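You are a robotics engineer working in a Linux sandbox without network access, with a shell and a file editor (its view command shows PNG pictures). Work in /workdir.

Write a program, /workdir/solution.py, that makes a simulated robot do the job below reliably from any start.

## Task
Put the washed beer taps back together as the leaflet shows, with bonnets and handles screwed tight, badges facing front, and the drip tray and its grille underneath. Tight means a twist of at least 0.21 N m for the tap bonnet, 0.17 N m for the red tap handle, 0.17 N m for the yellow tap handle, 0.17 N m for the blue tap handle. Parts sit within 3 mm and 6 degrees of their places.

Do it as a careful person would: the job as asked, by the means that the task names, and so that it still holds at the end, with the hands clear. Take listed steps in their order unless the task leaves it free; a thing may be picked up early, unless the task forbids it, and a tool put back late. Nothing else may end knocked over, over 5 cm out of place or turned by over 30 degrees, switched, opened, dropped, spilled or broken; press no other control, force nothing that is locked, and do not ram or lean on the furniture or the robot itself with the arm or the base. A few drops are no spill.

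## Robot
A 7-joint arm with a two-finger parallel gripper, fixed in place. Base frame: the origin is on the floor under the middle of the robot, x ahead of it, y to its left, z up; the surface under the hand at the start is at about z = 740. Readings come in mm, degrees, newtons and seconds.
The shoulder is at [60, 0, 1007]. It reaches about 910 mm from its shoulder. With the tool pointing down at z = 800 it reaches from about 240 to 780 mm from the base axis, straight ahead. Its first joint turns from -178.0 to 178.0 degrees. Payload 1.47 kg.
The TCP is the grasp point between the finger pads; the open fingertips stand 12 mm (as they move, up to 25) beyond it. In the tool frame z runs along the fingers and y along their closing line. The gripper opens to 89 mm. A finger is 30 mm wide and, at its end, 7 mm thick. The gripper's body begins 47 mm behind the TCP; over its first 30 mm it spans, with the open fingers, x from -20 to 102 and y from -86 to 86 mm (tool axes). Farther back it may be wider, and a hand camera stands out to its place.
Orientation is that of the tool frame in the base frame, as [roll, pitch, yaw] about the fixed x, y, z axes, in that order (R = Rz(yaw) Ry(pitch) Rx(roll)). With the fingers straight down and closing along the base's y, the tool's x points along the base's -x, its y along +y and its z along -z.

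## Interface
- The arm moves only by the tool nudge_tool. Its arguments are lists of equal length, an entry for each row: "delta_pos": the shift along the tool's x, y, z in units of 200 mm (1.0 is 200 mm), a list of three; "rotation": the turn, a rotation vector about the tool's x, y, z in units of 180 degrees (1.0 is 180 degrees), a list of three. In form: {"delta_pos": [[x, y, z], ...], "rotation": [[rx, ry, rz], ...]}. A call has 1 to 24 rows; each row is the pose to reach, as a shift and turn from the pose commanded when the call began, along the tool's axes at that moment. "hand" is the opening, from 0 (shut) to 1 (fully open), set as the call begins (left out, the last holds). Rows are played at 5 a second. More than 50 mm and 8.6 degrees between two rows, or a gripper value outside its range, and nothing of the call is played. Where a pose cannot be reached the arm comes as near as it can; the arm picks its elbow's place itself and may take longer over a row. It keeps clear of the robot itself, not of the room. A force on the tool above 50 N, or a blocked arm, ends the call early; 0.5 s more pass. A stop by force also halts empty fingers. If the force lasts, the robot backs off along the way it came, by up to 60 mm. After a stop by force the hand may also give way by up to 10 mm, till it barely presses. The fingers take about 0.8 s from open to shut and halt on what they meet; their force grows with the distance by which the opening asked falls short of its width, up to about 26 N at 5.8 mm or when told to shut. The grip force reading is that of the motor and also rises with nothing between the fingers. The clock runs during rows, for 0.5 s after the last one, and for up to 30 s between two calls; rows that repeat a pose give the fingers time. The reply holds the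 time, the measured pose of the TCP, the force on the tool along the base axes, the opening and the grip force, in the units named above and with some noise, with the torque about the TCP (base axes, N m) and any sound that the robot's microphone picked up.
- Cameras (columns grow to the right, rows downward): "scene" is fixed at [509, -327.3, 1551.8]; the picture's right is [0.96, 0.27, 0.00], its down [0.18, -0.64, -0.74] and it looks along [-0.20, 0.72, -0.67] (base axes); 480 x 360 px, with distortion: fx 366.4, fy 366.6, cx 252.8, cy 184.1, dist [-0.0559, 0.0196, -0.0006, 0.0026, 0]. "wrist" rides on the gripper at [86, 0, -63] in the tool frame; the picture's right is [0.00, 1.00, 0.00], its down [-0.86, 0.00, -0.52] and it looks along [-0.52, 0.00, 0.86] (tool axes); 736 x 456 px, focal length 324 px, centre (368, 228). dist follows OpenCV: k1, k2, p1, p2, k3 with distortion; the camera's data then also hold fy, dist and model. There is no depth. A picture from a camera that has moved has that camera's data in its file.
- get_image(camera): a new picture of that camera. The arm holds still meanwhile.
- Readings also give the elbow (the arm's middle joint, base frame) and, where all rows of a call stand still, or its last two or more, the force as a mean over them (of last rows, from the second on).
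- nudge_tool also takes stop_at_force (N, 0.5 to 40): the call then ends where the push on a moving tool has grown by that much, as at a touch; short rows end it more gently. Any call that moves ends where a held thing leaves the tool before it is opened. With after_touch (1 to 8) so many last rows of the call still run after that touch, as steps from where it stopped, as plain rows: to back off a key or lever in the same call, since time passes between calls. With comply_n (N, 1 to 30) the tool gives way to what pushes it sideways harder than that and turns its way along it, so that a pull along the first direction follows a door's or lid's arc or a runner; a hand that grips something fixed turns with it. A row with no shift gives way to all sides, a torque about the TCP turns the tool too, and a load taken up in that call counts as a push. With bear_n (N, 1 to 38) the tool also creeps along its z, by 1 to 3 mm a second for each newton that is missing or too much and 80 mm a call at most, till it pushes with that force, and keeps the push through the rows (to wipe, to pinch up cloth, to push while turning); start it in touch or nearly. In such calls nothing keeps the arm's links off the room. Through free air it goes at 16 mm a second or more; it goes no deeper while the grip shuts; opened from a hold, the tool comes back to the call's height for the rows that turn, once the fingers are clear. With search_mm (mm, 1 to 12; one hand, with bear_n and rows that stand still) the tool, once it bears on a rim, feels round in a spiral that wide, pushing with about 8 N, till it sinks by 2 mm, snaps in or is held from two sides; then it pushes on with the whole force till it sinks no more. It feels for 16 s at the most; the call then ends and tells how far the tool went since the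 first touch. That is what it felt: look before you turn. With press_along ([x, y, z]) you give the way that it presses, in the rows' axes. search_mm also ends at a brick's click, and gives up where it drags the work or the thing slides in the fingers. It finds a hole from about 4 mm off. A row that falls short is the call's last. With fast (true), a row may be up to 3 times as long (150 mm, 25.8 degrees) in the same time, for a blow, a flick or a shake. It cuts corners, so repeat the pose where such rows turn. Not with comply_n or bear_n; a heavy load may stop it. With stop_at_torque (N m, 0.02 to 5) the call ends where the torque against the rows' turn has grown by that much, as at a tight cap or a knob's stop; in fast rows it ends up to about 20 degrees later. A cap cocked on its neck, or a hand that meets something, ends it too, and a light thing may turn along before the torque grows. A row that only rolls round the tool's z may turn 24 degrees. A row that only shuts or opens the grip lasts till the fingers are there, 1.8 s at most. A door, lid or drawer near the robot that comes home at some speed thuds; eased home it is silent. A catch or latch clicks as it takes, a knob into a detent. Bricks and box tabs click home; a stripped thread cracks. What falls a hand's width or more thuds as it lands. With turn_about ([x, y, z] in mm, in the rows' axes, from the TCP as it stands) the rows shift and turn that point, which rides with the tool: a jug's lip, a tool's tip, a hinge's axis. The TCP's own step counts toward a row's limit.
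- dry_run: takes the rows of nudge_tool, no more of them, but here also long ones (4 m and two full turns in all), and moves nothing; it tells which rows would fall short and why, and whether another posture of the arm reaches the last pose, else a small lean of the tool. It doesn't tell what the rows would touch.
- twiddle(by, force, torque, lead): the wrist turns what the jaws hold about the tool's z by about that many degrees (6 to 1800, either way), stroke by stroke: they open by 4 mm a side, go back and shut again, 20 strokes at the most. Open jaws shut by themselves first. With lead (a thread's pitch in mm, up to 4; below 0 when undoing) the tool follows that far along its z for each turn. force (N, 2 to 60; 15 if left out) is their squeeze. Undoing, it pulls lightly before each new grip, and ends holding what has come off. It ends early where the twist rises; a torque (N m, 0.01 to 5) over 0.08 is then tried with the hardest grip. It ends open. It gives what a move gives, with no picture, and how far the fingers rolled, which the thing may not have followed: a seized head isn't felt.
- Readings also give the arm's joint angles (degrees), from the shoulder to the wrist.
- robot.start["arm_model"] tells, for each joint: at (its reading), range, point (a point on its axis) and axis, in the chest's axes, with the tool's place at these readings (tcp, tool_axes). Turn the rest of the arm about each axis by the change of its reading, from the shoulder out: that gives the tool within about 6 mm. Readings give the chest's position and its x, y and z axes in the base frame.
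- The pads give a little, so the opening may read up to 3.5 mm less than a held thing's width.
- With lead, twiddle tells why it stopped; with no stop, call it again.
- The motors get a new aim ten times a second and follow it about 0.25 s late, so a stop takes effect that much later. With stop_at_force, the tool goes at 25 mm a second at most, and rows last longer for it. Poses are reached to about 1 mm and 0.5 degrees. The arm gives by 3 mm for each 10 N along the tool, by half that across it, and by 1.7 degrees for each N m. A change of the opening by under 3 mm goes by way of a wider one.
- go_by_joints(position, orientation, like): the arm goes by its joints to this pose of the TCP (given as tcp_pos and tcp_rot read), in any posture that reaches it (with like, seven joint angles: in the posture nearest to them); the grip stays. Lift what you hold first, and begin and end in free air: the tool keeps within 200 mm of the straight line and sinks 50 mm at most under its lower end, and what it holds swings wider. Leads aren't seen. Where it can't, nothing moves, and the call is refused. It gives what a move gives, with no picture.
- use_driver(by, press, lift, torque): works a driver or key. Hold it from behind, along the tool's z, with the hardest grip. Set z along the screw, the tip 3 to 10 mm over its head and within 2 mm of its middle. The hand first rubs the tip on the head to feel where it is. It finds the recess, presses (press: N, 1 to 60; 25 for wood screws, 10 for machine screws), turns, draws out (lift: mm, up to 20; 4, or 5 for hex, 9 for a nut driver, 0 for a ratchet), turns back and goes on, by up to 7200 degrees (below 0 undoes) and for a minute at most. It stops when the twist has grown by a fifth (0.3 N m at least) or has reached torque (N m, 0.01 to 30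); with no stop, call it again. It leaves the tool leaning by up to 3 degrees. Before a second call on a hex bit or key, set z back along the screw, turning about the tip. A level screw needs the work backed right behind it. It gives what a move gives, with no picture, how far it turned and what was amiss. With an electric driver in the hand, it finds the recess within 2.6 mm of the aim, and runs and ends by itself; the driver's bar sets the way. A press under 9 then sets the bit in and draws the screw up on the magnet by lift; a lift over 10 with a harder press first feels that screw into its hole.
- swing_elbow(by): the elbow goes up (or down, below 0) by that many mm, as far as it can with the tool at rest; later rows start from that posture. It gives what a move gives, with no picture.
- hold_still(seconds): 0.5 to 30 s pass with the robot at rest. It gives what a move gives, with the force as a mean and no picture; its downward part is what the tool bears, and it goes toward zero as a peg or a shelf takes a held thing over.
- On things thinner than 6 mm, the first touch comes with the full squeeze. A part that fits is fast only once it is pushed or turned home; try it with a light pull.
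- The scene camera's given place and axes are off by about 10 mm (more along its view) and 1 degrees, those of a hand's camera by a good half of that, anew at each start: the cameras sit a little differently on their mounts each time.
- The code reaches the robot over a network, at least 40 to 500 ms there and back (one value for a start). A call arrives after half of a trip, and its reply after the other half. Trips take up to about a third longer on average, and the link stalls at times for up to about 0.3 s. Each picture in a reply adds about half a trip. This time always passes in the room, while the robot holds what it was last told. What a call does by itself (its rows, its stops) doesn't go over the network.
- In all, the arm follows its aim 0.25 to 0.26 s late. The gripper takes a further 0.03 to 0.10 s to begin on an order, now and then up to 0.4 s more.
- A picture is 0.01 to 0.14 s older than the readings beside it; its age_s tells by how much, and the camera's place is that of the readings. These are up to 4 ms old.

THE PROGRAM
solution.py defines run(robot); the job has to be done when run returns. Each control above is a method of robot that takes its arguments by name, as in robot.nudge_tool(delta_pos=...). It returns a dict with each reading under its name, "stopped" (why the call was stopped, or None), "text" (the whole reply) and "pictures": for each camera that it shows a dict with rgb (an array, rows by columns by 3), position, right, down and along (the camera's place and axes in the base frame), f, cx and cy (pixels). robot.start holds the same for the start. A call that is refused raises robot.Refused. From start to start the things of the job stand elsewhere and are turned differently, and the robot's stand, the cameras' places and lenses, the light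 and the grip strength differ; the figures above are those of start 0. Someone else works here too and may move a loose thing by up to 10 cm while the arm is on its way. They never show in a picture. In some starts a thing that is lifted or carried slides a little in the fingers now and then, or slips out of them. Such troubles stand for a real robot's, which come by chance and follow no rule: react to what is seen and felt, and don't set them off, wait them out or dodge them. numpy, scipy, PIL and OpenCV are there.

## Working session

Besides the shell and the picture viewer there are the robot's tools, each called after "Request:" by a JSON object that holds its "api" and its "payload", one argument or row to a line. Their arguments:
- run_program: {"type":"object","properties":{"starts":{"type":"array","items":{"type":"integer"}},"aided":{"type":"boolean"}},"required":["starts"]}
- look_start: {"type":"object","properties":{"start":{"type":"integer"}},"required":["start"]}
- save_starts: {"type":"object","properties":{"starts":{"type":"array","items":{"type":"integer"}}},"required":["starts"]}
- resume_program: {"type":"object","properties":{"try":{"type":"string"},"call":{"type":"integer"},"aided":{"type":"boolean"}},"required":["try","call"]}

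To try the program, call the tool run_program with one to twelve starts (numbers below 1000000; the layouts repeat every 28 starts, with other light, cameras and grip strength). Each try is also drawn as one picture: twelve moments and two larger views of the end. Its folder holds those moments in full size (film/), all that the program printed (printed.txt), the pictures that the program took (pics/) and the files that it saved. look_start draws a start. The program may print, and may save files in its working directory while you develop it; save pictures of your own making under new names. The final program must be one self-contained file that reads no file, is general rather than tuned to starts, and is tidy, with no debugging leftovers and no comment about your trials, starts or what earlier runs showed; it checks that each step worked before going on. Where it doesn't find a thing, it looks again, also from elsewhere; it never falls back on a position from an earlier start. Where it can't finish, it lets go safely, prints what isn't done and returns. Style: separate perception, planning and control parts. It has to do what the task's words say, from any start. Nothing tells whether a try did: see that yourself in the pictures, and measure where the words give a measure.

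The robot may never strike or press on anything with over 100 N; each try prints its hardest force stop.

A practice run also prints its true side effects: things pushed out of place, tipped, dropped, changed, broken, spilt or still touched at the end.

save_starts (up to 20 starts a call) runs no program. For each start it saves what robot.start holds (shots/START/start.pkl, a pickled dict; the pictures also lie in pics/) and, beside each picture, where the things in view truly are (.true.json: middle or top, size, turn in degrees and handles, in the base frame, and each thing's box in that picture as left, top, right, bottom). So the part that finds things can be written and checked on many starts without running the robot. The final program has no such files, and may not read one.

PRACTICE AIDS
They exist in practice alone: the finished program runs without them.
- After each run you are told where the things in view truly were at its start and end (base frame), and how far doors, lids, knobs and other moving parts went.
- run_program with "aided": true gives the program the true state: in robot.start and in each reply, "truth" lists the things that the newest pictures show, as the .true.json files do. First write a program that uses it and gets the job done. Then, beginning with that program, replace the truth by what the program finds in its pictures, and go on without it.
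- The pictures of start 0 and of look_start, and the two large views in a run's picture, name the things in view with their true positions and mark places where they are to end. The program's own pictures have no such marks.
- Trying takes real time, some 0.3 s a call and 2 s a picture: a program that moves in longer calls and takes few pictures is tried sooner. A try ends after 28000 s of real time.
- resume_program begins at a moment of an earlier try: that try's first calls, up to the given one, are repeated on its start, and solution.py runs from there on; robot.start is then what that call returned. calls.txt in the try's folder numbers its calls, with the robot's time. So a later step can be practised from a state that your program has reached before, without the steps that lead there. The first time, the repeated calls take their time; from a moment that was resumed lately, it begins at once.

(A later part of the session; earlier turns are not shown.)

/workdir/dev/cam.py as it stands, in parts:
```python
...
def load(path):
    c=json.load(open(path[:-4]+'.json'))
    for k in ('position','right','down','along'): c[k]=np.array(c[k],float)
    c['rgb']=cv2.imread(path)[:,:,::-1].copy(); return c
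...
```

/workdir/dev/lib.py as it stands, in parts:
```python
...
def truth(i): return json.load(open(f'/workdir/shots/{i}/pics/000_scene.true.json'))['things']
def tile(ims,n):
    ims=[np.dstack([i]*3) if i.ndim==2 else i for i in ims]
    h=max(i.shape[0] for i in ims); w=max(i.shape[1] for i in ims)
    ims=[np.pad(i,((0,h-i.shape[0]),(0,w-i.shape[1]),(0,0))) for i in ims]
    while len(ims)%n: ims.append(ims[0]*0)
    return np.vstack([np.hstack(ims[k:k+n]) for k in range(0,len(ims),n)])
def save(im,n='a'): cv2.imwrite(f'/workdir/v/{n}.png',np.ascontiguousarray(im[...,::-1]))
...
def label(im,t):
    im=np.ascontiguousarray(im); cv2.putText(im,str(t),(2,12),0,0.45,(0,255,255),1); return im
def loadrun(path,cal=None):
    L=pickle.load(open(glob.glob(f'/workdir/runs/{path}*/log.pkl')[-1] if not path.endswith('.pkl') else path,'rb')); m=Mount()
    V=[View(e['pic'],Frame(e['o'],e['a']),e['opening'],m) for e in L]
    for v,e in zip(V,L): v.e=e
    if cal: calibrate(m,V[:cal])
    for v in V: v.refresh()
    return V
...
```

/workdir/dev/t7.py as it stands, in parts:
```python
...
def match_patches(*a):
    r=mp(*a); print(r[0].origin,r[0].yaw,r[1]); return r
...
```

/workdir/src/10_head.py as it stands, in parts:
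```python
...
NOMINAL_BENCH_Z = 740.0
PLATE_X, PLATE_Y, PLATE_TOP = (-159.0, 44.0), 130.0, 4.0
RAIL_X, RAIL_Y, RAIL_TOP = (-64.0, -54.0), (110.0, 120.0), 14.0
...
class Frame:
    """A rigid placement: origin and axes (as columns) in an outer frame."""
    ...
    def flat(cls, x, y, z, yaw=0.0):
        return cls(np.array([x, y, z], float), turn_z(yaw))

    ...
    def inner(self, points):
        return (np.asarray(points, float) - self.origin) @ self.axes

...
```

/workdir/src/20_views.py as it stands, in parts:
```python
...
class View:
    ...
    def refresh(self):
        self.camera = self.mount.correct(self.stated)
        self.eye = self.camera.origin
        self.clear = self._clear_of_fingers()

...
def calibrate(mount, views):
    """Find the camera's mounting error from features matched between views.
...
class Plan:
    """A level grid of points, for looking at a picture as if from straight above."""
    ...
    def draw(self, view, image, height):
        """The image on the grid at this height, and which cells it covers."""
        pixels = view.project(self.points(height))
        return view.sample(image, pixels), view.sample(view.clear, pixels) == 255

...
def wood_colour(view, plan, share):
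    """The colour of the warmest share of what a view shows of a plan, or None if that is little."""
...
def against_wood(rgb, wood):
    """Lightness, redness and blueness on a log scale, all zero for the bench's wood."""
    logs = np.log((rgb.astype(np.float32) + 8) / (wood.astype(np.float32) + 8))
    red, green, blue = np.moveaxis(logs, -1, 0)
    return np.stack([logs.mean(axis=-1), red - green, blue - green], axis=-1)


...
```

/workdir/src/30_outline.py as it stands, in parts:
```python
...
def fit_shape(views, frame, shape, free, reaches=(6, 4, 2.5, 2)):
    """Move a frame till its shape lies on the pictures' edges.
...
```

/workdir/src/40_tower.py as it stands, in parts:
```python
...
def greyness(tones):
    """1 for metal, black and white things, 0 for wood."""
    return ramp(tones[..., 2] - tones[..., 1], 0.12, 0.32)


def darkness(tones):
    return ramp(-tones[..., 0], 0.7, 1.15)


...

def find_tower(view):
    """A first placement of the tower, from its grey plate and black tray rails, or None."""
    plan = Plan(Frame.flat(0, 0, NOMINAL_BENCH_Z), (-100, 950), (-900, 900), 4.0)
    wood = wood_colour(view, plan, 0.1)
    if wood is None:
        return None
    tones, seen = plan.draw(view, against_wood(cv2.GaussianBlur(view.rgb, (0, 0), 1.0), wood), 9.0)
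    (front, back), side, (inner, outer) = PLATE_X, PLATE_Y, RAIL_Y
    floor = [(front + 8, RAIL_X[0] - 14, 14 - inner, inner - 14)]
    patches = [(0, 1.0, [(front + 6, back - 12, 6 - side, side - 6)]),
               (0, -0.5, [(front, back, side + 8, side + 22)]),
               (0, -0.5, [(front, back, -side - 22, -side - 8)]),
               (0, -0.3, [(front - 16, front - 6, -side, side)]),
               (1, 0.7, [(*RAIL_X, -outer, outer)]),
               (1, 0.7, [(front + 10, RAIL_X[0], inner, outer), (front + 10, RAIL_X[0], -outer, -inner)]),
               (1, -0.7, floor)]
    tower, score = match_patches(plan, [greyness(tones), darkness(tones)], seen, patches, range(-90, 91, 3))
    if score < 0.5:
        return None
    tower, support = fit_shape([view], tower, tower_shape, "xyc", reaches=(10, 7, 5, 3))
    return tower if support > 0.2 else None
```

Request:
{"api": "run_program", "payload": {
  "starts": [0,1,3,6,8,9,12,17,21,23,24,26]
}}

```text
start 0: the program ran to its end; ended at 54 s after 21 calls; force stops 0; side effects: none; picture: runs/009_start0/film.png
truly, at the start (base frame, mm): ball washer middle [440.0, 317.0, 745.0], turned 11.0 degrees; seal ring middle [511.0, 457.0, 744.0], turned -159.0 degrees; brass collar middle [361.0, 174.0, 746.0], turned -163.0 degrees; red badge middle [86.0, 649.0, 785.0], turned -46.0 degrees; ball washer middle [478.0, 433.0, 745.0], turned 169.0 degrees; seal ring middle [341.0, 216.0, 744.0], turned -75.0 degrees; brass collar middle [389.0, 72.0, 746.0], turned -39.0 degrees; yellow badge middle [144.0, 704.0, 785.0], turned -46.0 degrees; ball washer middle [280.0, 197.0, 745.0], turned -133.0 degrees; seal ring middle [462.0, 514.0, 744.0], turned -165.0 degrees; brass collar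 middle [456.0, 266.0, 746.0], turned 18.0 degrees; blue badge middle [29.0, 594.0, 785.0], turned -46.0 degrees; drip tray middle [186.0, 345.0, 752.0], turned -41.0 degrees; drip grille middle [559.0, 308.0, 751.0], turned -41.0 degrees; tap bonnet middle [387.0, 265.0, 755.0], turned 136.0 degrees; red tap handle middle [182.0, 586.0, 796.0], turned -173.0 degrees
truly, at the end (base frame, mm): ball washer middle [440.0, 317.0, 745.0], turned 11.0 degrees; seal ring middle [511.0, 457.0, 744.0], turned -159.0 degrees; brass collar middle [361.0, 174.0, 746.0], turned -163.0 degrees; red badge middle [86.0, 649.0, 785.0], turned -46.0 degrees; ball washer middle [478.0, 433.0, 745.0], turned 169.0 degrees; seal ring middle [341.0, 216.0, 744.0], turned -75.0 degrees; brass collar middle [389.0, 72.0, 746.0], turned -39.0 degrees; yellow badge middle [144.0, 704.0, 785.0], turned -46.0 degrees; ball washer middle [280.0, 197.0, 745.0], turned -133.0 degrees; seal ring middle [462.0, 514.0, 744.0], turned -165.0 degrees; brass collar middle [456.0, 266.0, 746.0], turned 18.0 degrees; blue badge middle [29.0, 594.0, 785.0], turned -46.0 degrees; drip tray middle [186.0, 345.0, 752.0], turned -41.0 degrees; drip grille middle [559.0, 308.0, 751.0], turned -41.0 degrees; tap bonnet middle [387.0, 265.0, 755.0], turned 136.0 degrees; red tap handle middle [182.0, 586.0, 796.0], turned -173.0 degrees
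10 2146 [ 1.26 -1.11 -5.17 -0.55  0.23 -0.05] [354.5 516.7 739.6] 45.24 0.41

start 1: the program ran to its end; ended at 42 s after 21 calls; force stops 0; side effects: none; picture: runs/009_start1/film.png
truly, at the start (base frame, mm): ball washer middle [387.0, 207.0, 745.0], turned 84.0 degrees; seal ring middle [405.0, 263.0, 744.0], turned 82.0 degrees; brass collar middle [580.0, 231.0, 746.0], turned 139.0 degrees; red badge middle [171.0, 641.0, 785.0], turned -45.0 degrees; ball washer middle [563.0, 450.0, 745.0], turned 120.0 degrees; seal ring middle [454.0, 184.0, 744.0], turned -59.0 degrees; brass collar middle [522.0, 518.0, 746.0], turned 24.0 degrees; yellow badge middle [228.0, 698.0, 785.0], turned -45.0 degrees; ball washer middle [445.0, 87.0, 745.0], turned 97.0 degrees; seal ring middle [150.0, 500.0, 744.0], turned 168.0 degrees; brass collar middle [647.0, 249.0, 746.0], turned -130.0 degrees; blue badge middle [115.0, 585.0, 785.0], turned -45.0 degrees; drip tray middle [266.0, 351.0, 752.0], turned -51.0 degrees; drip grille middle [664.0, 332.0, 751.0], turned -45.0 degrees; tap bonnet middle [521.0, 337.0, 755.0], turned 147.0 degrees; red tap handle middle [282.0, 641.0, 796.0], turned 134.0 degrees
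truly, at the end (base frame, mm): ball washer middle [387.0, 207.0, 745.0], turned 84.0 degrees; seal ring middle [405.0, 263.0, 744.0], turned 82.0 degrees; brass collar middle [580.0, 231.0, 746.0], turned 139.0 degrees; red badge middle [171.0, 641.0, 785.0], turned -45.0 degrees; ball washer middle [563.0, 450.0, 745.0], turned 120.0 degrees; seal ring middle [454.0, 184.0, 744.0], turned -59.0 degrees; brass collar middle [522.0, 518.0, 746.0], turned 24.0 degrees; yellow badge middle [228.0, 698.0, 785.0], turned -45.0 degrees; ball washer middle [445.0, 87.0, 745.0], turned 97.0 degrees; seal ring middle [150.0, 500.0, 744.0], turned 168.0 degrees; brass collar middle [647.0, 249.0, 746.0], turned -130.0 degrees; blue badge middle [115.0, 585.0, 785.0], turned -45.0 degrees; drip tray middle [266.0, 351.0, 752.0], turned -51.0 degrees; drip grille middle [664.0, 332.0, 751.0], turned -45.0 degrees; tap bonnet middle [521.0, 337.0, 755.0], turned 147.0 degrees; red tap handle middle [282.0, 641.0, 796.0], turned 134.0 degrees
10 1683 [0.21 3.27 0.92 0.49 0.   0.53] [431.7 523.  740. ] 44.96 0.67

start 3: the program ran to its end; ended at 36 s after 17 calls; force stops 0; side effects: none; picture: runs/009_start3/film.png
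truly, at the start (base frame, mm): ball washer middle [542.0, -84.0, 745.0], turned -173.0 degrees; seal ring middle [474.0, -53.0, 744.0], turned 55.0 degrees; brass collar middle [404.0, -179.0, 746.0], turned -22.0 degrees; red badge middle [556.0, 417.0, 785.0], turned -84.0 degrees; ball washer middle [503.0, -140.0, 745.0], turned 12.0 degrees; seal ring middle [589.0, -307.0, 744.0], turned -68.0 degrees; brass collar middle [511.0, 240.0, 746.0], turned 2.0 degrees; yellow badge middle [636.0, 425.0, 785.0], turned -84.0 degrees; ball washer middle [607.0, -56.0, 745.0], turned -107.0 degrees; seal ring middle [558.0, -233.0, 744.0], turned 132.0 degrees; brass collar middle [425.0, -107.0, 746.0], turned 114.0 degrees; blue badge middle [477.0, 408.0, 785.0], turned -84.0 degrees; drip tray middle [485.0, 98.0, 752.0], turned -103.0 degrees; drip grille middle [752.0, -153.0, 751.0], turned -90.0 degrees; tap bonnet middle [669.0, -30.0, 755.0], turned 92.0 degrees; red tap handle middle [564.0, 319.0, 796.0], turned 92.0 degrees
truly, at the end (base frame, mm): ball washer middle [542.0, -84.0, 745.0], turned -173.0 degrees; seal ring middle [474.0, -53.0, 744.0], turned 55.0 degrees; brass collar middle [404.0, -179.0, 746.0], turned -22.0 degrees; red badge middle [556.0, 417.0, 785.0], turned -84.0 degrees; ball washer middle [503.0, -140.0, 745.0], turned 12.0 degrees; seal ring middle [589.0, -307.0, 744.0], turned -68.0 degrees; brass collar middle [511.0, 240.0, 746.0], turned 2.0 degrees; yellow badge middle [636.0, 425.0, 785.0], turned -84.0 degrees; ball washer middle [607.0, -56.0, 745.0], turned -107.0 degrees; seal ring middle [558.0, -233.0, 744.0], turned 132.0 degrees; brass collar middle [425.0, -107.0, 746.0], turned 114.0 degrees; blue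 badge middle [477.0, 408.0, 785.0], turned -84.0 degrees; drip tray middle [485.0, 98.0, 752.0], turned -103.0 degrees; drip grille middle [752.0, -153.0, 751.0], turned -90.0 degrees; tap bonnet middle [669.0, -30.0, 755.0], turned 92.0 degrees; red tap handle middle [564.0, 319.0, 796.0], turned 92.0 degrees
8 1038 [ 1.08 -1.25 10.53  0.06 -0.16  0.63] [725.2 114.6 739.3] 0.03 0.75

start 6: the program ran to its end; ended at 33 s after 17 calls; force stops 0; side effects: none; picture: runs/009_start6/film.png
truly, at the start (base frame, mm): ball washer middle [494.0, -290.0, 745.0], turned 172.0 degrees; seal ring middle [423.0, -271.0, 744.0], turned -25.0 degrees; brass collar middle [652.0, -354.0, 746.0], turned 40.0 degrees; red badge middle [615.0, 344.0, 785.0], turned -92.0 degrees; ball washer middle [454.0, -133.0, 745.0], turned 118.0 degrees; seal ring middle [562.0, -196.0, 744.0], turned 41.0 degrees; brass collar middle [516.0, -128.0, 746.0], turned 123.0 degrees; yellow badge middle [695.0, 341.0, 785.0], turned -92.0 degrees; ball washer middle [697.0, -83.0, 745.0], turned 157.0 degrees; seal ring middle [810.0, -28.0, 744.0], turned -107.0 degrees; brass collar middle [477.0, -245.0, 746.0], turned -154.0 degrees; blue badge middle [535.0, 347.0, 785.0], turned -92.0 degrees; drip tray middle [486.0, 33.0, 752.0], turned -89.0 degrees; drip grille middle [753.0, -233.0, 751.0], turned -105.0 degrees; tap bonnet middle [568.0, -82.0, 755.0], turned 58.0 degrees; red tap handle middle [546.0, 230.0, 796.0], turned 87.0 degrees
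truly, at the end (base frame, mm): ball washer middle [494.0, -290.0, 745.0], turned 172.0 degrees; seal ring middle [423.0, -271.0, 744.0], turned -25.0 degrees; brass collar middle [652.0, -354.0, 746.0], turned 40.0 degrees; red badge middle [615.0, 344.0, 785.0], turned -92.0 degrees; ball washer middle [454.0, -133.0, 745.0], turned 118.0 degrees; seal ring middle [562.0, -196.0, 744.0], turned 41.0 degrees; brass collar middle [516.0, -128.0, 746.0], turned 123.0 degrees; yellow badge middle [695.0, 341.0, 785.0], turned -92.0 degrees; ball washer middle [697.0, -83.0, 745.0], turned 157.0 degrees; seal ring middle [810.0, -28.0, 744.0], turned -107.0 degrees; brass collar middle [477.0, -245.0, 746.0], turned -154.0 degrees; blue badge middle [535.0, 347.0, 785.0], turned -92.0 degrees; drip tray middle [486.0, 33.0, 752.0], turned -89.0 degrees; drip grille middle [753.0, -233.0, 751.0], turned -105.0 degrees; tap bonnet middle [568.0, -82.0, 755.0], turned 58.0 degrees; red tap handle middle [546.0, 230.0, 796.0], turned 87.0 degrees
8 1134 [-1.48 -5.88 -1.78 -0.79  0.82 -0.09] [721.4  65.  739.7] 2.6 0.42

start 8: the program ran to its end; ended at 30 s after 17 calls; force stops 0; side effects: none; picture: runs/009_start8/film.png
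truly, at the start (base frame, mm): ball washer middle [669.0, 205.0, 745.0], turned 62.0 degrees; seal ring middle [432.0, 329.0, 744.0], turned 47.0 degrees; brass collar middle [517.0, 232.0, 746.0], turned -129.0 degrees; red badge middle [136.0, 638.0, 785.0], turned -33.0 degrees; ball washer middle [384.0, 332.0, 745.0], turned 37.0 degrees; seal ring middle [634.0, 266.0, 744.0], turned -31.0 degrees; brass collar middle [476.0, 177.0, 746.0], turned -77.0 degrees; yellow badge middle [180.0, 705.0, 785.0], turned -33.0 degrees; ball washer middle [547.0, 258.0, 745.0], turned -147.0 degrees; seal ring middle [602.0, 108.0, 744.0], turned 132.0 degrees; brass collar middle [594.0, 218.0, 746.0], turned 36.0 degrees; blue badge middle [92.0, 571.0, 785.0], turned -33.0 degrees; drip tray middle [269.0, 431.0, 752.0], turned -36.0 degrees; drip grille middle [700.0, 365.0, 751.0], turned -49.0 degrees; tap bonnet middle [513.0, 374.0, 755.0], turned 107.0 degrees; red tap handle middle [335.0, 680.0, 796.0], turned 126.0 degrees
truly, at the end (base frame, mm): ball washer middle [669.0, 205.0, 745.0], turned 62.0 degrees; seal ring middle [432.0, 329.0, 744.0], turned 47.0 degrees; brass collar middle [517.0, 232.0, 746.0], turned -129.0 degrees; red badge middle [136.0, 638.0, 785.0], turned -33.0 degrees; ball washer middle [384.0, 332.0, 745.0], turned 37.0 degrees; seal ring middle [634.0, 266.0, 744.0], turned -31.0 degrees; brass collar middle [476.0, 177.0, 746.0], turned -77.0 degrees; yellow badge middle [180.0, 705.0, 785.0], turned -33.0 degrees; ball washer middle [547.0, 258.0, 745.0], turned -147.0 degrees; seal ring middle [602.0, 108.0, 744.0], turned 132.0 degrees; brass collar middle [594.0, 218.0, 746.0], turned 36.0 degrees; blue badge middle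 [92.0, 571.0, 785.0], turned -33.0 degrees; drip tray middle [269.0, 431.0, 752.0], turned -36.0 degrees; drip grille middle [700.0, 365.0, 751.0], turned -49.0 degrees; tap bonnet middle [513.0, 374.0, 755.0], turned 107.0 degrees; red tap handle middle [335.0, 680.0, 796.0], turned 126.0 degrees
8 1055 [ 1.36 -3.62  3.02  0.34 -0.12 -0.38] [475.1 566.9 738.9] 45.09 0.31

start 9: the program ran to its end; ended at 35 s after 17 calls; force stops 0; side effects: none; picture: runs/009_start9/film.png
truly, at the start (base frame, mm): ball washer middle [603.0, -153.0, 745.0], turned 63.0 degrees; seal ring middle [473.0, -233.0, 744.0], turned 18.0 degrees; brass collar middle [544.0, -201.0, 746.0], turned 69.0 degrees; red badge middle [575.0, 326.0, 785.0], turned -88.0 degrees; ball washer middle [700.0, -400.0, 745.0], turned 71.0 degrees; seal ring middle [509.0, -281.0, 744.0], turned 148.0 degrees; brass collar middle [479.0, -358.0, 746.0], turned 40.0 degrees; yellow badge middle [655.0, 329.0, 785.0], turned -88.0 degrees; ball washer middle [478.0, -173.0, 745.0], turned -135.0 degrees; seal ring middle [560.0, -150.0, 744.0], turned -78.0 degrees; brass collar middle [545.0, -367.0, 746.0], turned 95.0 degrees; blue badge middle [495.0, 323.0, 785.0], turned -88.0 degrees; drip tray middle [459.0, -28.0, 752.0], turned -92.0 degrees; drip grille middle [786.0, -231.0, 751.0], turned -94.0 degrees; tap bonnet middle [666.0, -165.0, 755.0], turned 67.0 degrees; red tap handle middle [527.0, 192.0, 796.0], turned 129.0 degrees
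truly, at the end (base frame, mm): ball washer middle [603.0, -153.0, 745.0], turned 63.0 degrees; seal ring middle [473.0, -233.0, 744.0], turned 18.0 degrees; brass collar middle [544.0, -201.0, 746.0], turned 69.0 degrees; red badge middle [575.0, 326.0, 785.0], turned -88.0 degrees; ball washer middle [700.0, -400.0, 745.0], turned 71.0 degrees; seal ring middle [509.0, -281.0, 744.0], turned 148.0 degrees; brass collar middle [479.0, -358.0, 746.0], turned 40.0 degrees; yellow badge middle [655.0, 329.0, 785.0], turned -88.0 degrees; ball washer middle [478.0, -173.0, 745.0], turned -135.0 degrees; seal ring middle [560.0, -150.0, 744.0], turned -78.0 degrees; brass collar middle [545.0, -367.0, 746.0], turned 95.0 degrees; blue badge middle [495.0, 323.0, 785.0], turned -88.0 degrees; drip tray middle [459.0, -28.0, 752.0], turned -92.0 degrees; drip grille middle [786.0, -231.0, 751.0], turned -94.0 degrees; tap bonnet middle [666.0, -165.0, 755.0], turned 67.0 degrees; red tap handle middle [527.0, 192.0, 796.0], turned 129.0 degrees
8 834 [ 4.97  1.03 10.5  -0.09  0.44 -0.16] [729.6   6.  737. ] -0.58 0.29

start 12: the program ran to its end; ended at 45 s after 21 calls; force stops 0; side effects: none; picture: runs/009_start12/film.png
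truly, at the start (base frame, mm): ball washer middle [364.0, 304.0, 745.0], turned 135.0 degrees; seal ring middle [551.0, 110.0, 744.0], turned 7.0 degrees; brass collar middle [434.0, 182.0, 746.0], turned -141.0 degrees; red badge middle [78.0, 639.0, 785.0], turned -35.0 degrees; ball washer middle [123.0, 303.0, 745.0], turned 137.0 degrees; seal ring middle [442.0, 557.0, 744.0], turned -100.0 degrees; brass collar middle [317.0, 232.0, 746.0], turned -176.0 degrees; yellow badge middle [123.0, 705.0, 785.0], turned -35.0 degrees; ball washer middle [513.0, 183.0, 745.0], turned 29.0 degrees; seal ring middle [567.0, 175.0, 744.0], turned -5.0 degrees; brass collar middle [358.0, 135.0, 746.0], turned -23.0 degrees; blue badge middle [32.0, 574.0, 785.0], turned -35.0 degrees; drip tray middle [208.0, 354.0, 752.0], turned -54.0 degrees; drip grille middle [607.0, 346.0, 751.0], turned -61.0 degrees; tap bonnet middle [411.0, 347.0, 755.0], turned 130.0 degrees; red tap handle middle [145.0, 554.0, 796.0], turned 147.0 degrees
truly, at the end (base frame, mm): ball washer middle [364.0, 304.0, 745.0], turned 135.0 degrees; brass collar middle [434.0, 182.0, 746.0], turned -141.0 degrees; red badge middle [78.0, 639.0, 785.0], turned -35.0 degrees; ball washer middle [123.0, 303.0, 745.0], turned 137.0 degrees; seal ring middle [442.0, 557.0, 744.0], turned -100.0 degrees; brass collar middle [317.0, 232.0, 746.0], turned -176.0 degrees; yellow badge middle [123.0, 705.0, 785.0], turned -35.0 degrees; ball washer middle [513.0, 183.0, 745.0], turned 29.0 degrees; seal ring middle [567.0, 175.0, 744.0], turned -5.0 degrees; brass collar middle [358.0, 135.0, 746.0], turned -23.0 degrees; blue badge middle [32.0, 574.0, 785.0], turned -35.0 degrees; drip tray middle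 [208.0, 354.0, 752.0], turned -54.0 degrees; drip grille middle [607.0, 346.0, 751.0], turned -61.0 degrees; tap bonnet middle [411.0, 347.0, 755.0], turned 130.0 degrees; red tap handle middle [145.0, 554.0, 796.0], turned 147.0 degrees; tap bonnet middle [403.0, 249.0, 755.0], turned 150.0 degrees
10 1584 [ 0.45  4.16  4.82  0.19  0.23 -0.32] [360.5 523.7 738.8] 45.03 0.66

start 17: the program ran to its end; ended at 44 s after 21 calls; force stops 0; side effects: none; picture: runs/009_start17/film.png
truly, at the start (base frame, mm): ball washer middle [575.0, 156.0, 745.0], turned -44.0 degrees; seal ring middle [389.0, 381.0, 744.0], turned 47.0 degrees; brass collar middle [417.0, 350.0, 746.0], turned -137.0 degrees; red badge middle [88.0, 752.0, 785.0], turned -40.0 degrees; ball washer middle [448.0, 136.0, 745.0], turned 75.0 degrees; seal ring middle [335.0, 251.0, 744.0], turned 91.0 degrees; brass collar middle [408.0, 174.0, 746.0], turned -126.0 degrees; yellow badge middle [140.0, 813.0, 785.0], turned -40.0 degrees; ball washer middle [542.0, 342.0, 745.0], turned -81.0 degrees; seal ring middle [392.0, 243.0, 744.0], turned -120.0 degrees; brass collar middle [427.0, 216.0, 746.0], turned -2.0 degrees; blue badge middle [36.0, 690.0, 785.0], turned -40.0 degrees; drip tray middle [238.0, 409.0, 752.0], turned -47.0 degrees; drip grille middle [585.0, 414.0, 751.0], turned -43.0 degrees; tap bonnet middle [458.0, 413.0, 755.0], turned 133.0 degrees; red tap handle middle [192.0, 676.0, 796.0], turned 125.0 degrees
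truly, at the end (base frame, mm): ball washer middle [575.0, 156.0, 745.0], turned -44.0 degrees; seal ring middle [389.0, 381.0, 744.0], turned 47.0 degrees; brass collar middle [417.0, 350.0, 746.0], turned -137.0 degrees; red badge middle [88.0, 752.0, 785.0], turned -40.0 degrees; ball washer middle [448.0, 136.0, 745.0], turned 75.0 degrees; seal ring middle [335.0, 251.0, 744.0], turned 91.0 degrees; brass collar middle [408.0, 174.0, 746.0], turned -126.0 degrees; yellow badge middle [140.0, 813.0, 785.0], turned -40.0 degrees; ball washer middle [542.0, 342.0, 745.0], turned -81.0 degrees; seal ring middle [392.0, 243.0, 744.0], turned -120.0 degrees; brass collar middle [427.0, 216.0, 746.0], turned -2.0 degrees; blue badge middle [36.0, 690.0, 785.0], turned -40.0 degrees; drip tray middle [238.0, 409.0, 752.0], turned -47.0 degrees; drip grille middle [585.0, 414.0, 751.0], turned -43.0 degrees; tap bonnet middle [458.0, 413.0, 755.0], turned 133.0 degrees; red tap handle middle [192.0, 676.0, 796.0], turned 125.0 degrees
10 2072 [-3.13  1.97  1.14 -0.03 -0.85 -0.31] [354.  601.7 739.3] 45.22 0.37

start 21: the program ran to its end; ended at 36 s after 17 calls; force stops 0; side effects: none; picture: runs/009_start21/film.png
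truly, at the start (base frame, mm): ball washer middle [254.0, -405.0, 745.0], turned 25.0 degrees; seal ring middle [200.0, -519.0, 744.0], turned -17.0 degrees; brass collar middle [390.0, -274.0, 746.0], turned -29.0 degrees; red badge middle [704.0, -4.0, 785.0], turned -140.0 degrees; ball washer middle [365.0, -573.0, 745.0], turned -108.0 degrees; seal ring middle [284.0, -312.0, 744.0], turned 33.0 degrees; brass collar middle [339.0, -240.0, 746.0], turned -31.0 degrees; yellow badge middle [755.0, -66.0, 785.0], turned -140.0 degrees; ball washer middle [317.0, -426.0, 745.0], turned 170.0 degrees; seal ring middle [317.0, -548.0, 744.0], turned 51.0 degrees; brass collar middle [629.0, -444.0, 746.0], turned 73.0 degrees; blue badge middle [652.0, 57.0, 785.0], turned -140.0 degrees; drip tray middle [503.0, -152.0, 752.0], turned -138.0 degrees; drip grille middle [508.0, -543.0, 751.0], turned -128.0 degrees; tap bonnet middle [401.0, -386.0, 755.0], turned 16.0 degrees; red tap handle middle [700.0, -127.0, 796.0], turned 45.0 degrees
truly, at the end (base frame, mm): ball washer middle [254.0, -405.0, 745.0], turned 25.0 degrees; seal ring middle [200.0, -519.0, 744.0], turned -17.0 degrees; brass collar middle [390.0, -274.0, 746.0], turned -29.0 degrees; red badge middle [704.0, -4.0, 785.0], turned -140.0 degrees; ball washer middle [365.0, -573.0, 745.0], turned -108.0 degrees; seal ring middle [284.0, -312.0, 744.0], turned 33.0 degrees; brass collar middle [339.0, -240.0, 746.0], turned -31.0 degrees; yellow badge middle [755.0, -66.0, 785.0], turned -140.0 degrees; ball washer middle [317.0, -426.0, 745.0], turned 170.0 degrees; seal ring middle [317.0, -548.0, 744.0], turned 51.0 degrees; brass collar middle [629.0, -444.0, 746.0], turned 73.0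 degrees; blue badge middle [652.0, 57.0, 785.0], turned -140.0 degrees; drip tray middle [503.0, -152.0, 752.0], turned -138.0 degrees; drip grille middle [508.0, -543.0, 751.0], turned -128.0 degrees; tap bonnet middle [401.0, -386.0, 755.0], turned 16.0 degrees; red tap handle middle [700.0, -127.0, 796.0], turned 45.0 degrees
8 1035 [ 0.71 -9.79 -1.65 -0.47 -0.61 -0.58] [ 629.5 -314.4  743. ] -45.64 0.28

start 23: the program ran to its end; ended at 39 s after 17 calls; force stops 0; side effects: none; picture: runs/009_start23/film.png
truly, at the start (base frame, mm): ball washer middle [61.0, -623.0, 745.0], turned -54.0 degrees; seal ring middle [284.0, -555.0, 744.0], turned 42.0 degrees; brass collar middle [304.0, -518.0, 746.0], turned 66.0 degrees; red badge middle [641.0, -192.0, 785.0], turned -134.0 degrees; ball washer middle [236.0, -599.0, 745.0], turned -48.0 degrees; seal ring middle [128.0, -691.0, 744.0], turned 159.0 degrees; brass collar middle [341.0, -578.0, 746.0], turned -47.0 degrees; yellow badge middle [698.0, -247.0, 785.0], turned -134.0 degrees; ball washer middle [183.0, -640.0, 745.0], turned -125.0 degrees; seal ring middle [217.0, -517.0, 744.0], turned 110.0 degrees; brass collar middle [657.0, -559.0, 746.0], turned 90.0 degrees; blue badge middle [583.0, -136.0, 785.0], turned -134.0 degrees; drip tray middle [396.0, -370.0, 752.0], turned -144.0 degrees; drip grille middle [376.0, -778.0, 751.0], turned -134.0 degrees; tap bonnet middle [398.0, -596.0, 755.0], turned 41.0 degrees; red tap handle middle [556.0, -287.0, 796.0], turned 50.0 degrees
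truly, at the end (base frame, mm): ball washer middle [61.0, -623.0, 745.0], turned -54.0 degrees; seal ring middle [284.0, -555.0, 744.0], turned 42.0 degrees; brass collar middle [304.0, -518.0, 746.0], turned 66.0 degrees; red badge middle [641.0, -192.0, 785.0], turned -134.0 degrees; ball washer middle [236.0, -599.0, 745.0], turned -48.0 degrees; seal ring middle [128.0, -691.0, 744.0], turned 159.0 degrees; brass collar middle [341.0, -578.0, 746.0], turned -47.0 degrees; yellow badge middle [698.0, -247.0, 785.0], turned -134.0 degrees; ball washer middle [183.0, -640.0, 745.0], turned -125.0 degrees; seal ring middle [217.0, -517.0, 744.0], turned 110.0 degrees; brass collar middle [657.0, -559.0, 746.0], turned 90.0 degrees; blue badge middle [583.0, -136.0, 785.0], turned -134.0 degrees; drip tray middle [396.0, -370.0, 752.0], turned -144.0 degrees; drip grille middle [376.0, -778.0, 751.0], turned -134.0 degrees; tap bonnet middle [398.0, -596.0, 755.0], turned 41.0 degrees; red tap handle middle [556.0, -287.0, 796.0], turned 50.0 degrees
8 860 [-1.77 -2.4  10.15 -0.1  -0.23 -0.03] [ 560.4 -544.   737. ] -43.6 0.39

start 24: the program ran to its end; ended at 44 s after 21 calls; force stops 0; side effects: none; picture: runs/009_start24/film.png
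truly, at the start (base frame, mm): ball washer middle [308.0, 231.0, 745.0], turned 0.0 degrees; seal ring middle [480.0, 349.0, 744.0], turned -70.0 degrees; brass collar middle [359.0, 384.0, 746.0], turned -11.0 degrees; red badge middle [79.0, 690.0, 785.0], turned -53.0 degrees; ball washer middle [454.0, 484.0, 745.0], turned -82.0 degrees; seal ring middle [266.0, 378.0, 744.0], turned 135.0 degrees; brass collar middle [319.0, 703.0, 746.0], turned 60.0 degrees; yellow badge middle [143.0, 738.0, 785.0], turned -53.0 degrees; ball washer middle [372.0, 140.0, 745.0], turned 146.0 degrees; seal ring middle [539.0, 206.0, 744.0], turned -52.0 degrees; brass collar middle [447.0, 132.0, 746.0], turned -42.0 degrees; blue badge middle [16.0, 642.0, 785.0], turned -53.0 degrees; drip tray middle [170.0, 373.0, 752.0], turned -48.0 degrees; drip grille middle [541.0, 387.0, 751.0], turned -45.0 degrees; tap bonnet middle [347.0, 318.0, 755.0], turned 136.0 degrees; red tap handle middle [81.0, 545.0, 796.0], turned 131.0 degrees
truly, at the end (base frame, mm): ball washer middle [308.0, 231.0, 745.0], turned 0.0 degrees; seal ring middle [480.0, 349.0, 744.0], turned -70.0 degrees; brass collar middle [359.0, 384.0, 746.0], turned -11.0 degrees; red badge middle [79.0, 690.0, 785.0], turned -53.0 degrees; ball washer middle [454.0, 484.0, 745.0], turned -82.0 degrees; seal ring middle [266.0, 378.0, 744.0], turned 135.0 degrees; yellow badge middle [143.0, 738.0, 785.0], turned -53.0 degrees; ball washer middle [372.0, 140.0, 745.0], turned 146.0 degrees; seal ring middle [539.0, 206.0, 744.0], turned -52.0 degrees; brass collar middle [447.0, 132.0, 746.0], turned -42.0 degrees; blue badge middle [16.0, 642.0, 785.0], turned -53.0 degrees; drip tray middle [170.0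, 373.0, 752.0], turned -48.0 degrees; drip grille middle [541.0, 387.0, 751.0], turned -45.0 degrees; tap bonnet middle [347.0, 318.0, 755.0], turned 136.0 degrees; red tap handle middle [81.0, 545.0, 796.0], turned 131.0 degrees; tap bonnet middle [423.0, 379.0, 755.0], turned 109.0 degrees
10 1747 [ 3.35  4.99 -0.65 -0.05 -0.11 -0.2 ] [325.3 558.8 740.3] 45.02 0.77

start 26: the program ran to its end; ended at 32 s after 17 calls; force stops 0; side effects: none; picture: runs/009_start26/film.png
truly, at the start (base frame, mm): ball washer middle [495.0, -85.0, 745.0], turned -140.0 degrees; seal ring middle [404.0, 163.0, 744.0], turned 114.0 degrees; brass collar middle [679.0, -234.0, 746.0], turned 59.0 degrees; red badge middle [690.0, 479.0, 785.0], turned -90.0 degrees; ball washer middle [500.0, -156.0, 745.0], turned 133.0 degrees; seal ring middle [441.0, -185.0, 744.0], turned 55.0 degrees; brass collar middle [539.0, -105.0, 746.0], turned 29.0 degrees; yellow badge middle [770.0, 479.0, 785.0], turned -90.0 degrees; ball washer middle [436.0, -36.0, 745.0], turned 12.0 degrees; seal ring middle [493.0, -236.0, 744.0], turned 94.0 degrees; brass collar middle [560.0, -149.0, 746.0], turned -77.0 degrees; blue badge middle [610.0, 478.0, 785.0], turned -90.0 degrees; drip tray middle [485.0, 182.0, 752.0], turned -93.0 degrees; drip grille middle [758.0, -147.0, 751.0], turned -93.0 degrees; tap bonnet middle [569.0, 11.0, 755.0], turned 60.0 degrees; red tap handle middle [616.0, 337.0, 796.0], turned 88.0 degrees
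truly, at the end (base frame, mm): ball washer middle [495.0, -85.0, 745.0], turned -140.0 degrees; seal ring middle [404.0, 163.0, 744.0], turned 114.0 degrees; brass collar middle [679.0, -234.0, 746.0], turned 59.0 degrees; red badge middle [690.0, 479.0, 785.0], turned -90.0 degrees; ball washer middle [500.0, -156.0, 745.0], turned 133.0 degrees; seal ring middle [441.0, -185.0, 744.0], turned 55.0 degrees; brass collar middle [539.0, -105.0, 746.0], turned 29.0 degrees; yellow badge middle [770.0, 479.0, 785.0], turned -90.0 degrees; ball washer middle [436.0, -36.0, 745.0], turned 12.0 degrees; seal ring middle [493.0, -236.0, 744.0], turned 94.0 degrees; brass collar middle [560.0, -149.0, 746.0], turned -77.0 degrees; blue badge middle [610.0, 478.0, 785.0], turned -90.0 degrees; drip tray middle [485.0, 182.0, 752.0], turned -93.0 degrees; drip grille middle [758.0, -147.0, 751.0], turned -93.0 degrees; tap bonnet middle [569.0, 11.0, 755.0], turned 60.0 degrees; red tap handle middle [616.0, 337.0, 796.0], turned 88.0 degrees
8 1058 [-3.9   4.55 -9.24 -0.16  0.34 -0.82] [711.  164.2 741.3] -1.14 0.34
```

```bash
cd /workdir
python3 - <<'EOF'
s=open('src/40_tower.py').read()
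a=s.index('def find_tower')
s=s[:a]+'''def find_tower(view, near=None):
    """A first placement of the tower, from its grey plate and black tray rails, or None."""
    if near is None:
        plan, yaws = Plan(Frame.flat(0, 0, NOMINAL_BENCH_Z), (-100, 950), (-900, 900), 5.0), range(-90, 91, 5)
    else:
        plan, yaws = Plan(near, (-330, 90), (-260, 260), 2.0), np.arange(-5, 5.1, 1.0)
    wood = wood_colour(view, plan, 0.1)
    if wood is None:
        return None
    tones, seen = plan.draw(view, against_wood(cv2.GaussianBlur(view.rgb, (0, 0), 1.0), wood), 9.0)
    (front, back), side, (inner, outer) = PLATE_X, PLATE_Y, RAIL_Y
    patches = [(0, 1.0, [(front + 6, back - 12, 6 - side, side - 6)]),
               (0, -0.5, [(front, back, side + 8, side + 22)]),
               (0, -0.5, [(front, back, -side - 22, -side - 8)]),
               (0, -0.3, [(front - 16, front - 6, -side, side)]),
               (1, 0.7, [(RAIL_X[0] - 3, RAIL_X[1] + 3, -outer, outer)]),
               (1, 0.7, [(front + 10, RAIL_X[0], inner, outer), (front + 10, RAIL_X[0], -outer, -inner)]),
               (1, -0.7, [(front + 8, RAIL_X[0] - 14, 14 - inner, inner - 14)])]
    tower, score = match_patches(plan, [greyness(tones), darkness(tones)], seen, patches, yaws)
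    return tower if score > 0.5 else None


def refine_tower(views, rough):
    """The tower's exact frame and the support of its outline, from calibrated views."""
    best = (rough, 0.0)
    for view in views:
        start = find_tower(view, rough)
        if start is not None:
            start, _ = fit_shape(views, start, tower_shape, "xyc", reaches=(8, 6, 4))
            best = max(best, fit_shape(views, start, tower_shape, "xyzc", reaches=(4, 3, 2, 2)), key=lambda fit: fit[1])
        if best[1] > 0.6:
            break
    return best


'''
open('src/40_tower.py','w').write(s)
EOF
mkdir -p dev/cache; cat >> dev/lib.py <<'EOF'
SURV=[0,1,3,4,6,8,9,12,17,21,23,24,26]
def cached(i):
    err,T=pickle.load(open(f'/workdir/dev/cache/{i}.pkl','rb'))
    V=loadrun(f'00[89]_start{i}/')
    V[0].mount.error=err
    for v in V: v.refresh()
    return V[-7:],Frame(*T)
EOF
sed -i 's#runs/{path}\*/log.pkl.)\[-1\]#runs/{path}*log.pkl'"'"' if path.endswith("/") else f'"'"'/workdir/runs/{path}*/log.pkl'"'"')[-1]#; s#pickle.load(open(glob.glob(#pickle.load(open(sorted(glob.glob(#; s#/log.pkl.)\[-1\] if not#/log.pkl'"'"'))[-1] if not#' dev/lib.py; grep -n "L=pickle" dev/lib.py
cd dev; cat > t9.py <<'EOF'
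from lib import *
for i in SURV:
    V=loadrun(f'00[89]_start{i}/'); t0=time.time()
    r=find_tower(V[-8]); t1=time.time()
    n=calibrate(V[0].mount,V[-8:]); t2=time.time()
    T,s=refine_tower(V[-7:],r)
    pickle.dump((V[0].mount.error,(T.origin,T.axes)),open(f'cache/{i}.pkl','wb'))
    print(i,n,T.origin,round(T.yaw,2),round(s,2),np.array([t1-t0,t2-t1,time.time()-t2]).round(1))
    P=[T.inner(x['centre'])[:2].round().astype(int).tolist() for x in truth(i) if x['size'][0]<31 and x['size'][2]<40]
    print('    near tower:',[p for p in P if p[1]>-215 or p[1]<-400])
EOF
python3 t9.py
```

```text
21:    L=pickle.load(open(sorted(glob.glob(f'/workdir/runs/{path}*log.pkl' if path.endswith("/") else f'/workdir/runs/{path}*/log.pkl'))[-1] if not path.endswith('.pkl') else path,'rb')); m=Mount()
0 1071 [360.84 522.96 739.86] 44.95 0.75 [1.4 3.7 0.9]
    near tower: [[-89, -202], [60, -153], [19, -146], [-231, -203], [-288, -174], [65, -78], [-164, -201]]
1 856 [431.72 522.96 739.89] 44.95 0.65 [1.3 3.  0.9]
    near tower: [[-255, -192], [-203, -165], [41, -144], [60, -67], [-216, 183], [-68, -195]]
3 1041 [725.14 114.58 739.27] 0.04 0.73 [1.3 3.6 0.9]
    near tower: [[-183, -198], [-251, -167], [-136, -421], [-214, 126], [-118, -171], [-56, -145]]
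4 1145 [625.23 164.63 739.79] -0.06 0.76 [1.4 3.5 0.9]
    near tower: [[-39, -140], [-142, -406], [-5, -412], [-159, -170], [-206, -185], [-79, -188]]
6 1140 [725.43  64.7  739.64] -0.02 0.74 [1.3 4.  1. ]
    near tower: [[-73, -419], [-271, -198], [-209, -193], [-28, -148], [85, -93], [-157, -147]]
8 1058 [466.78 558.47 738.95] 45.01 0.72 [1.3 3.8 1.8]
    near tower: [[-187, -138], [-219, -102], [-223, -414], [-98, -163]]
9 832 [725.19  15.4  740.05] 0.02 0.76 [1.5 3.5 0.9]
    near tower: [[-122, -168], [-25, -415], [-247, -188], [-165, -165], [-59, -180]]
12 871 [360.49 523.64 738.97] 45.02 0.65 [1.3 3.3 0.9]
    near tower: [[-153, -158], [-158, -427], [-324, 12], [81, -34], [-237, -175], [-89, -161]]
17 1209 [360.49 594.36 739.46] 45.06 0.73 [1.5 4.5 0.9]
    near tower: [[-159, -461], [-131, -171], [-133, -213], [-59, -197]]
21 1034 [ 629.61 -325.47  738.94] -44.92 0.7 [1.3 3.9 1.1]
    near tower: [[-168, -440], [-206, -133], [-266, -145], [83, -84], [-119, -204]]
23 860 [ 558.45 -537.66  740.19] -45.04 0.8 [1.4 3.5 0.9]
    near tower: [[-291, -412], [-182, -206], [-194, -166], [-196, -413], [-125, -182], [85, 55], [-72, -155]]
24 952 [325.46 558.81 739.99] 45.02 0.77 [1.3 2.7 0.9]
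    near tower: [[-100, -147], [38, -144], [-170, -86], [97, 106], [-155, -185]]
26 1058 [724.8  164.99 739.45] 0.05 0.77 [1.3 2.9 0.8]
    near tower: [[-321, -2], [-289, -201], [-232, -401], [-156, -154]]
```

```bash
cd /workdir
cd dev; cat > t10.py <<'EOF'
from lib import *
V,T=cached(23); a=[cv2.resize(v.rgb[::-1,::-1],None,fx=.5,fy=.5,interpolation=cv2.INTER_AREA) for v in V]
ims=[]
for i in (0,1,6,9,12,17,21,24):
    V,T=cached(i); plan=Plan(T,(-420,260),(-700,400),3.0)
    acc=[]
    for v in V:
        c,s=plan.draw(v,v.rgb,0); c=c.astype(float); c[~s]=np.nan; acc.append(c)
    m=np.nan_to_num(np.nanmedian(acc,0)).astype(np.uint8).transpose(1,0,2)[::-1,::-1]
    ims.append(label(m,i))
save(np.vstack([tile(a,4)[:,:1468],tile(ims,4)[:,:1468]]))
EOF
python3 t10.py 2>/dev/null
```

```text
(no output)
```

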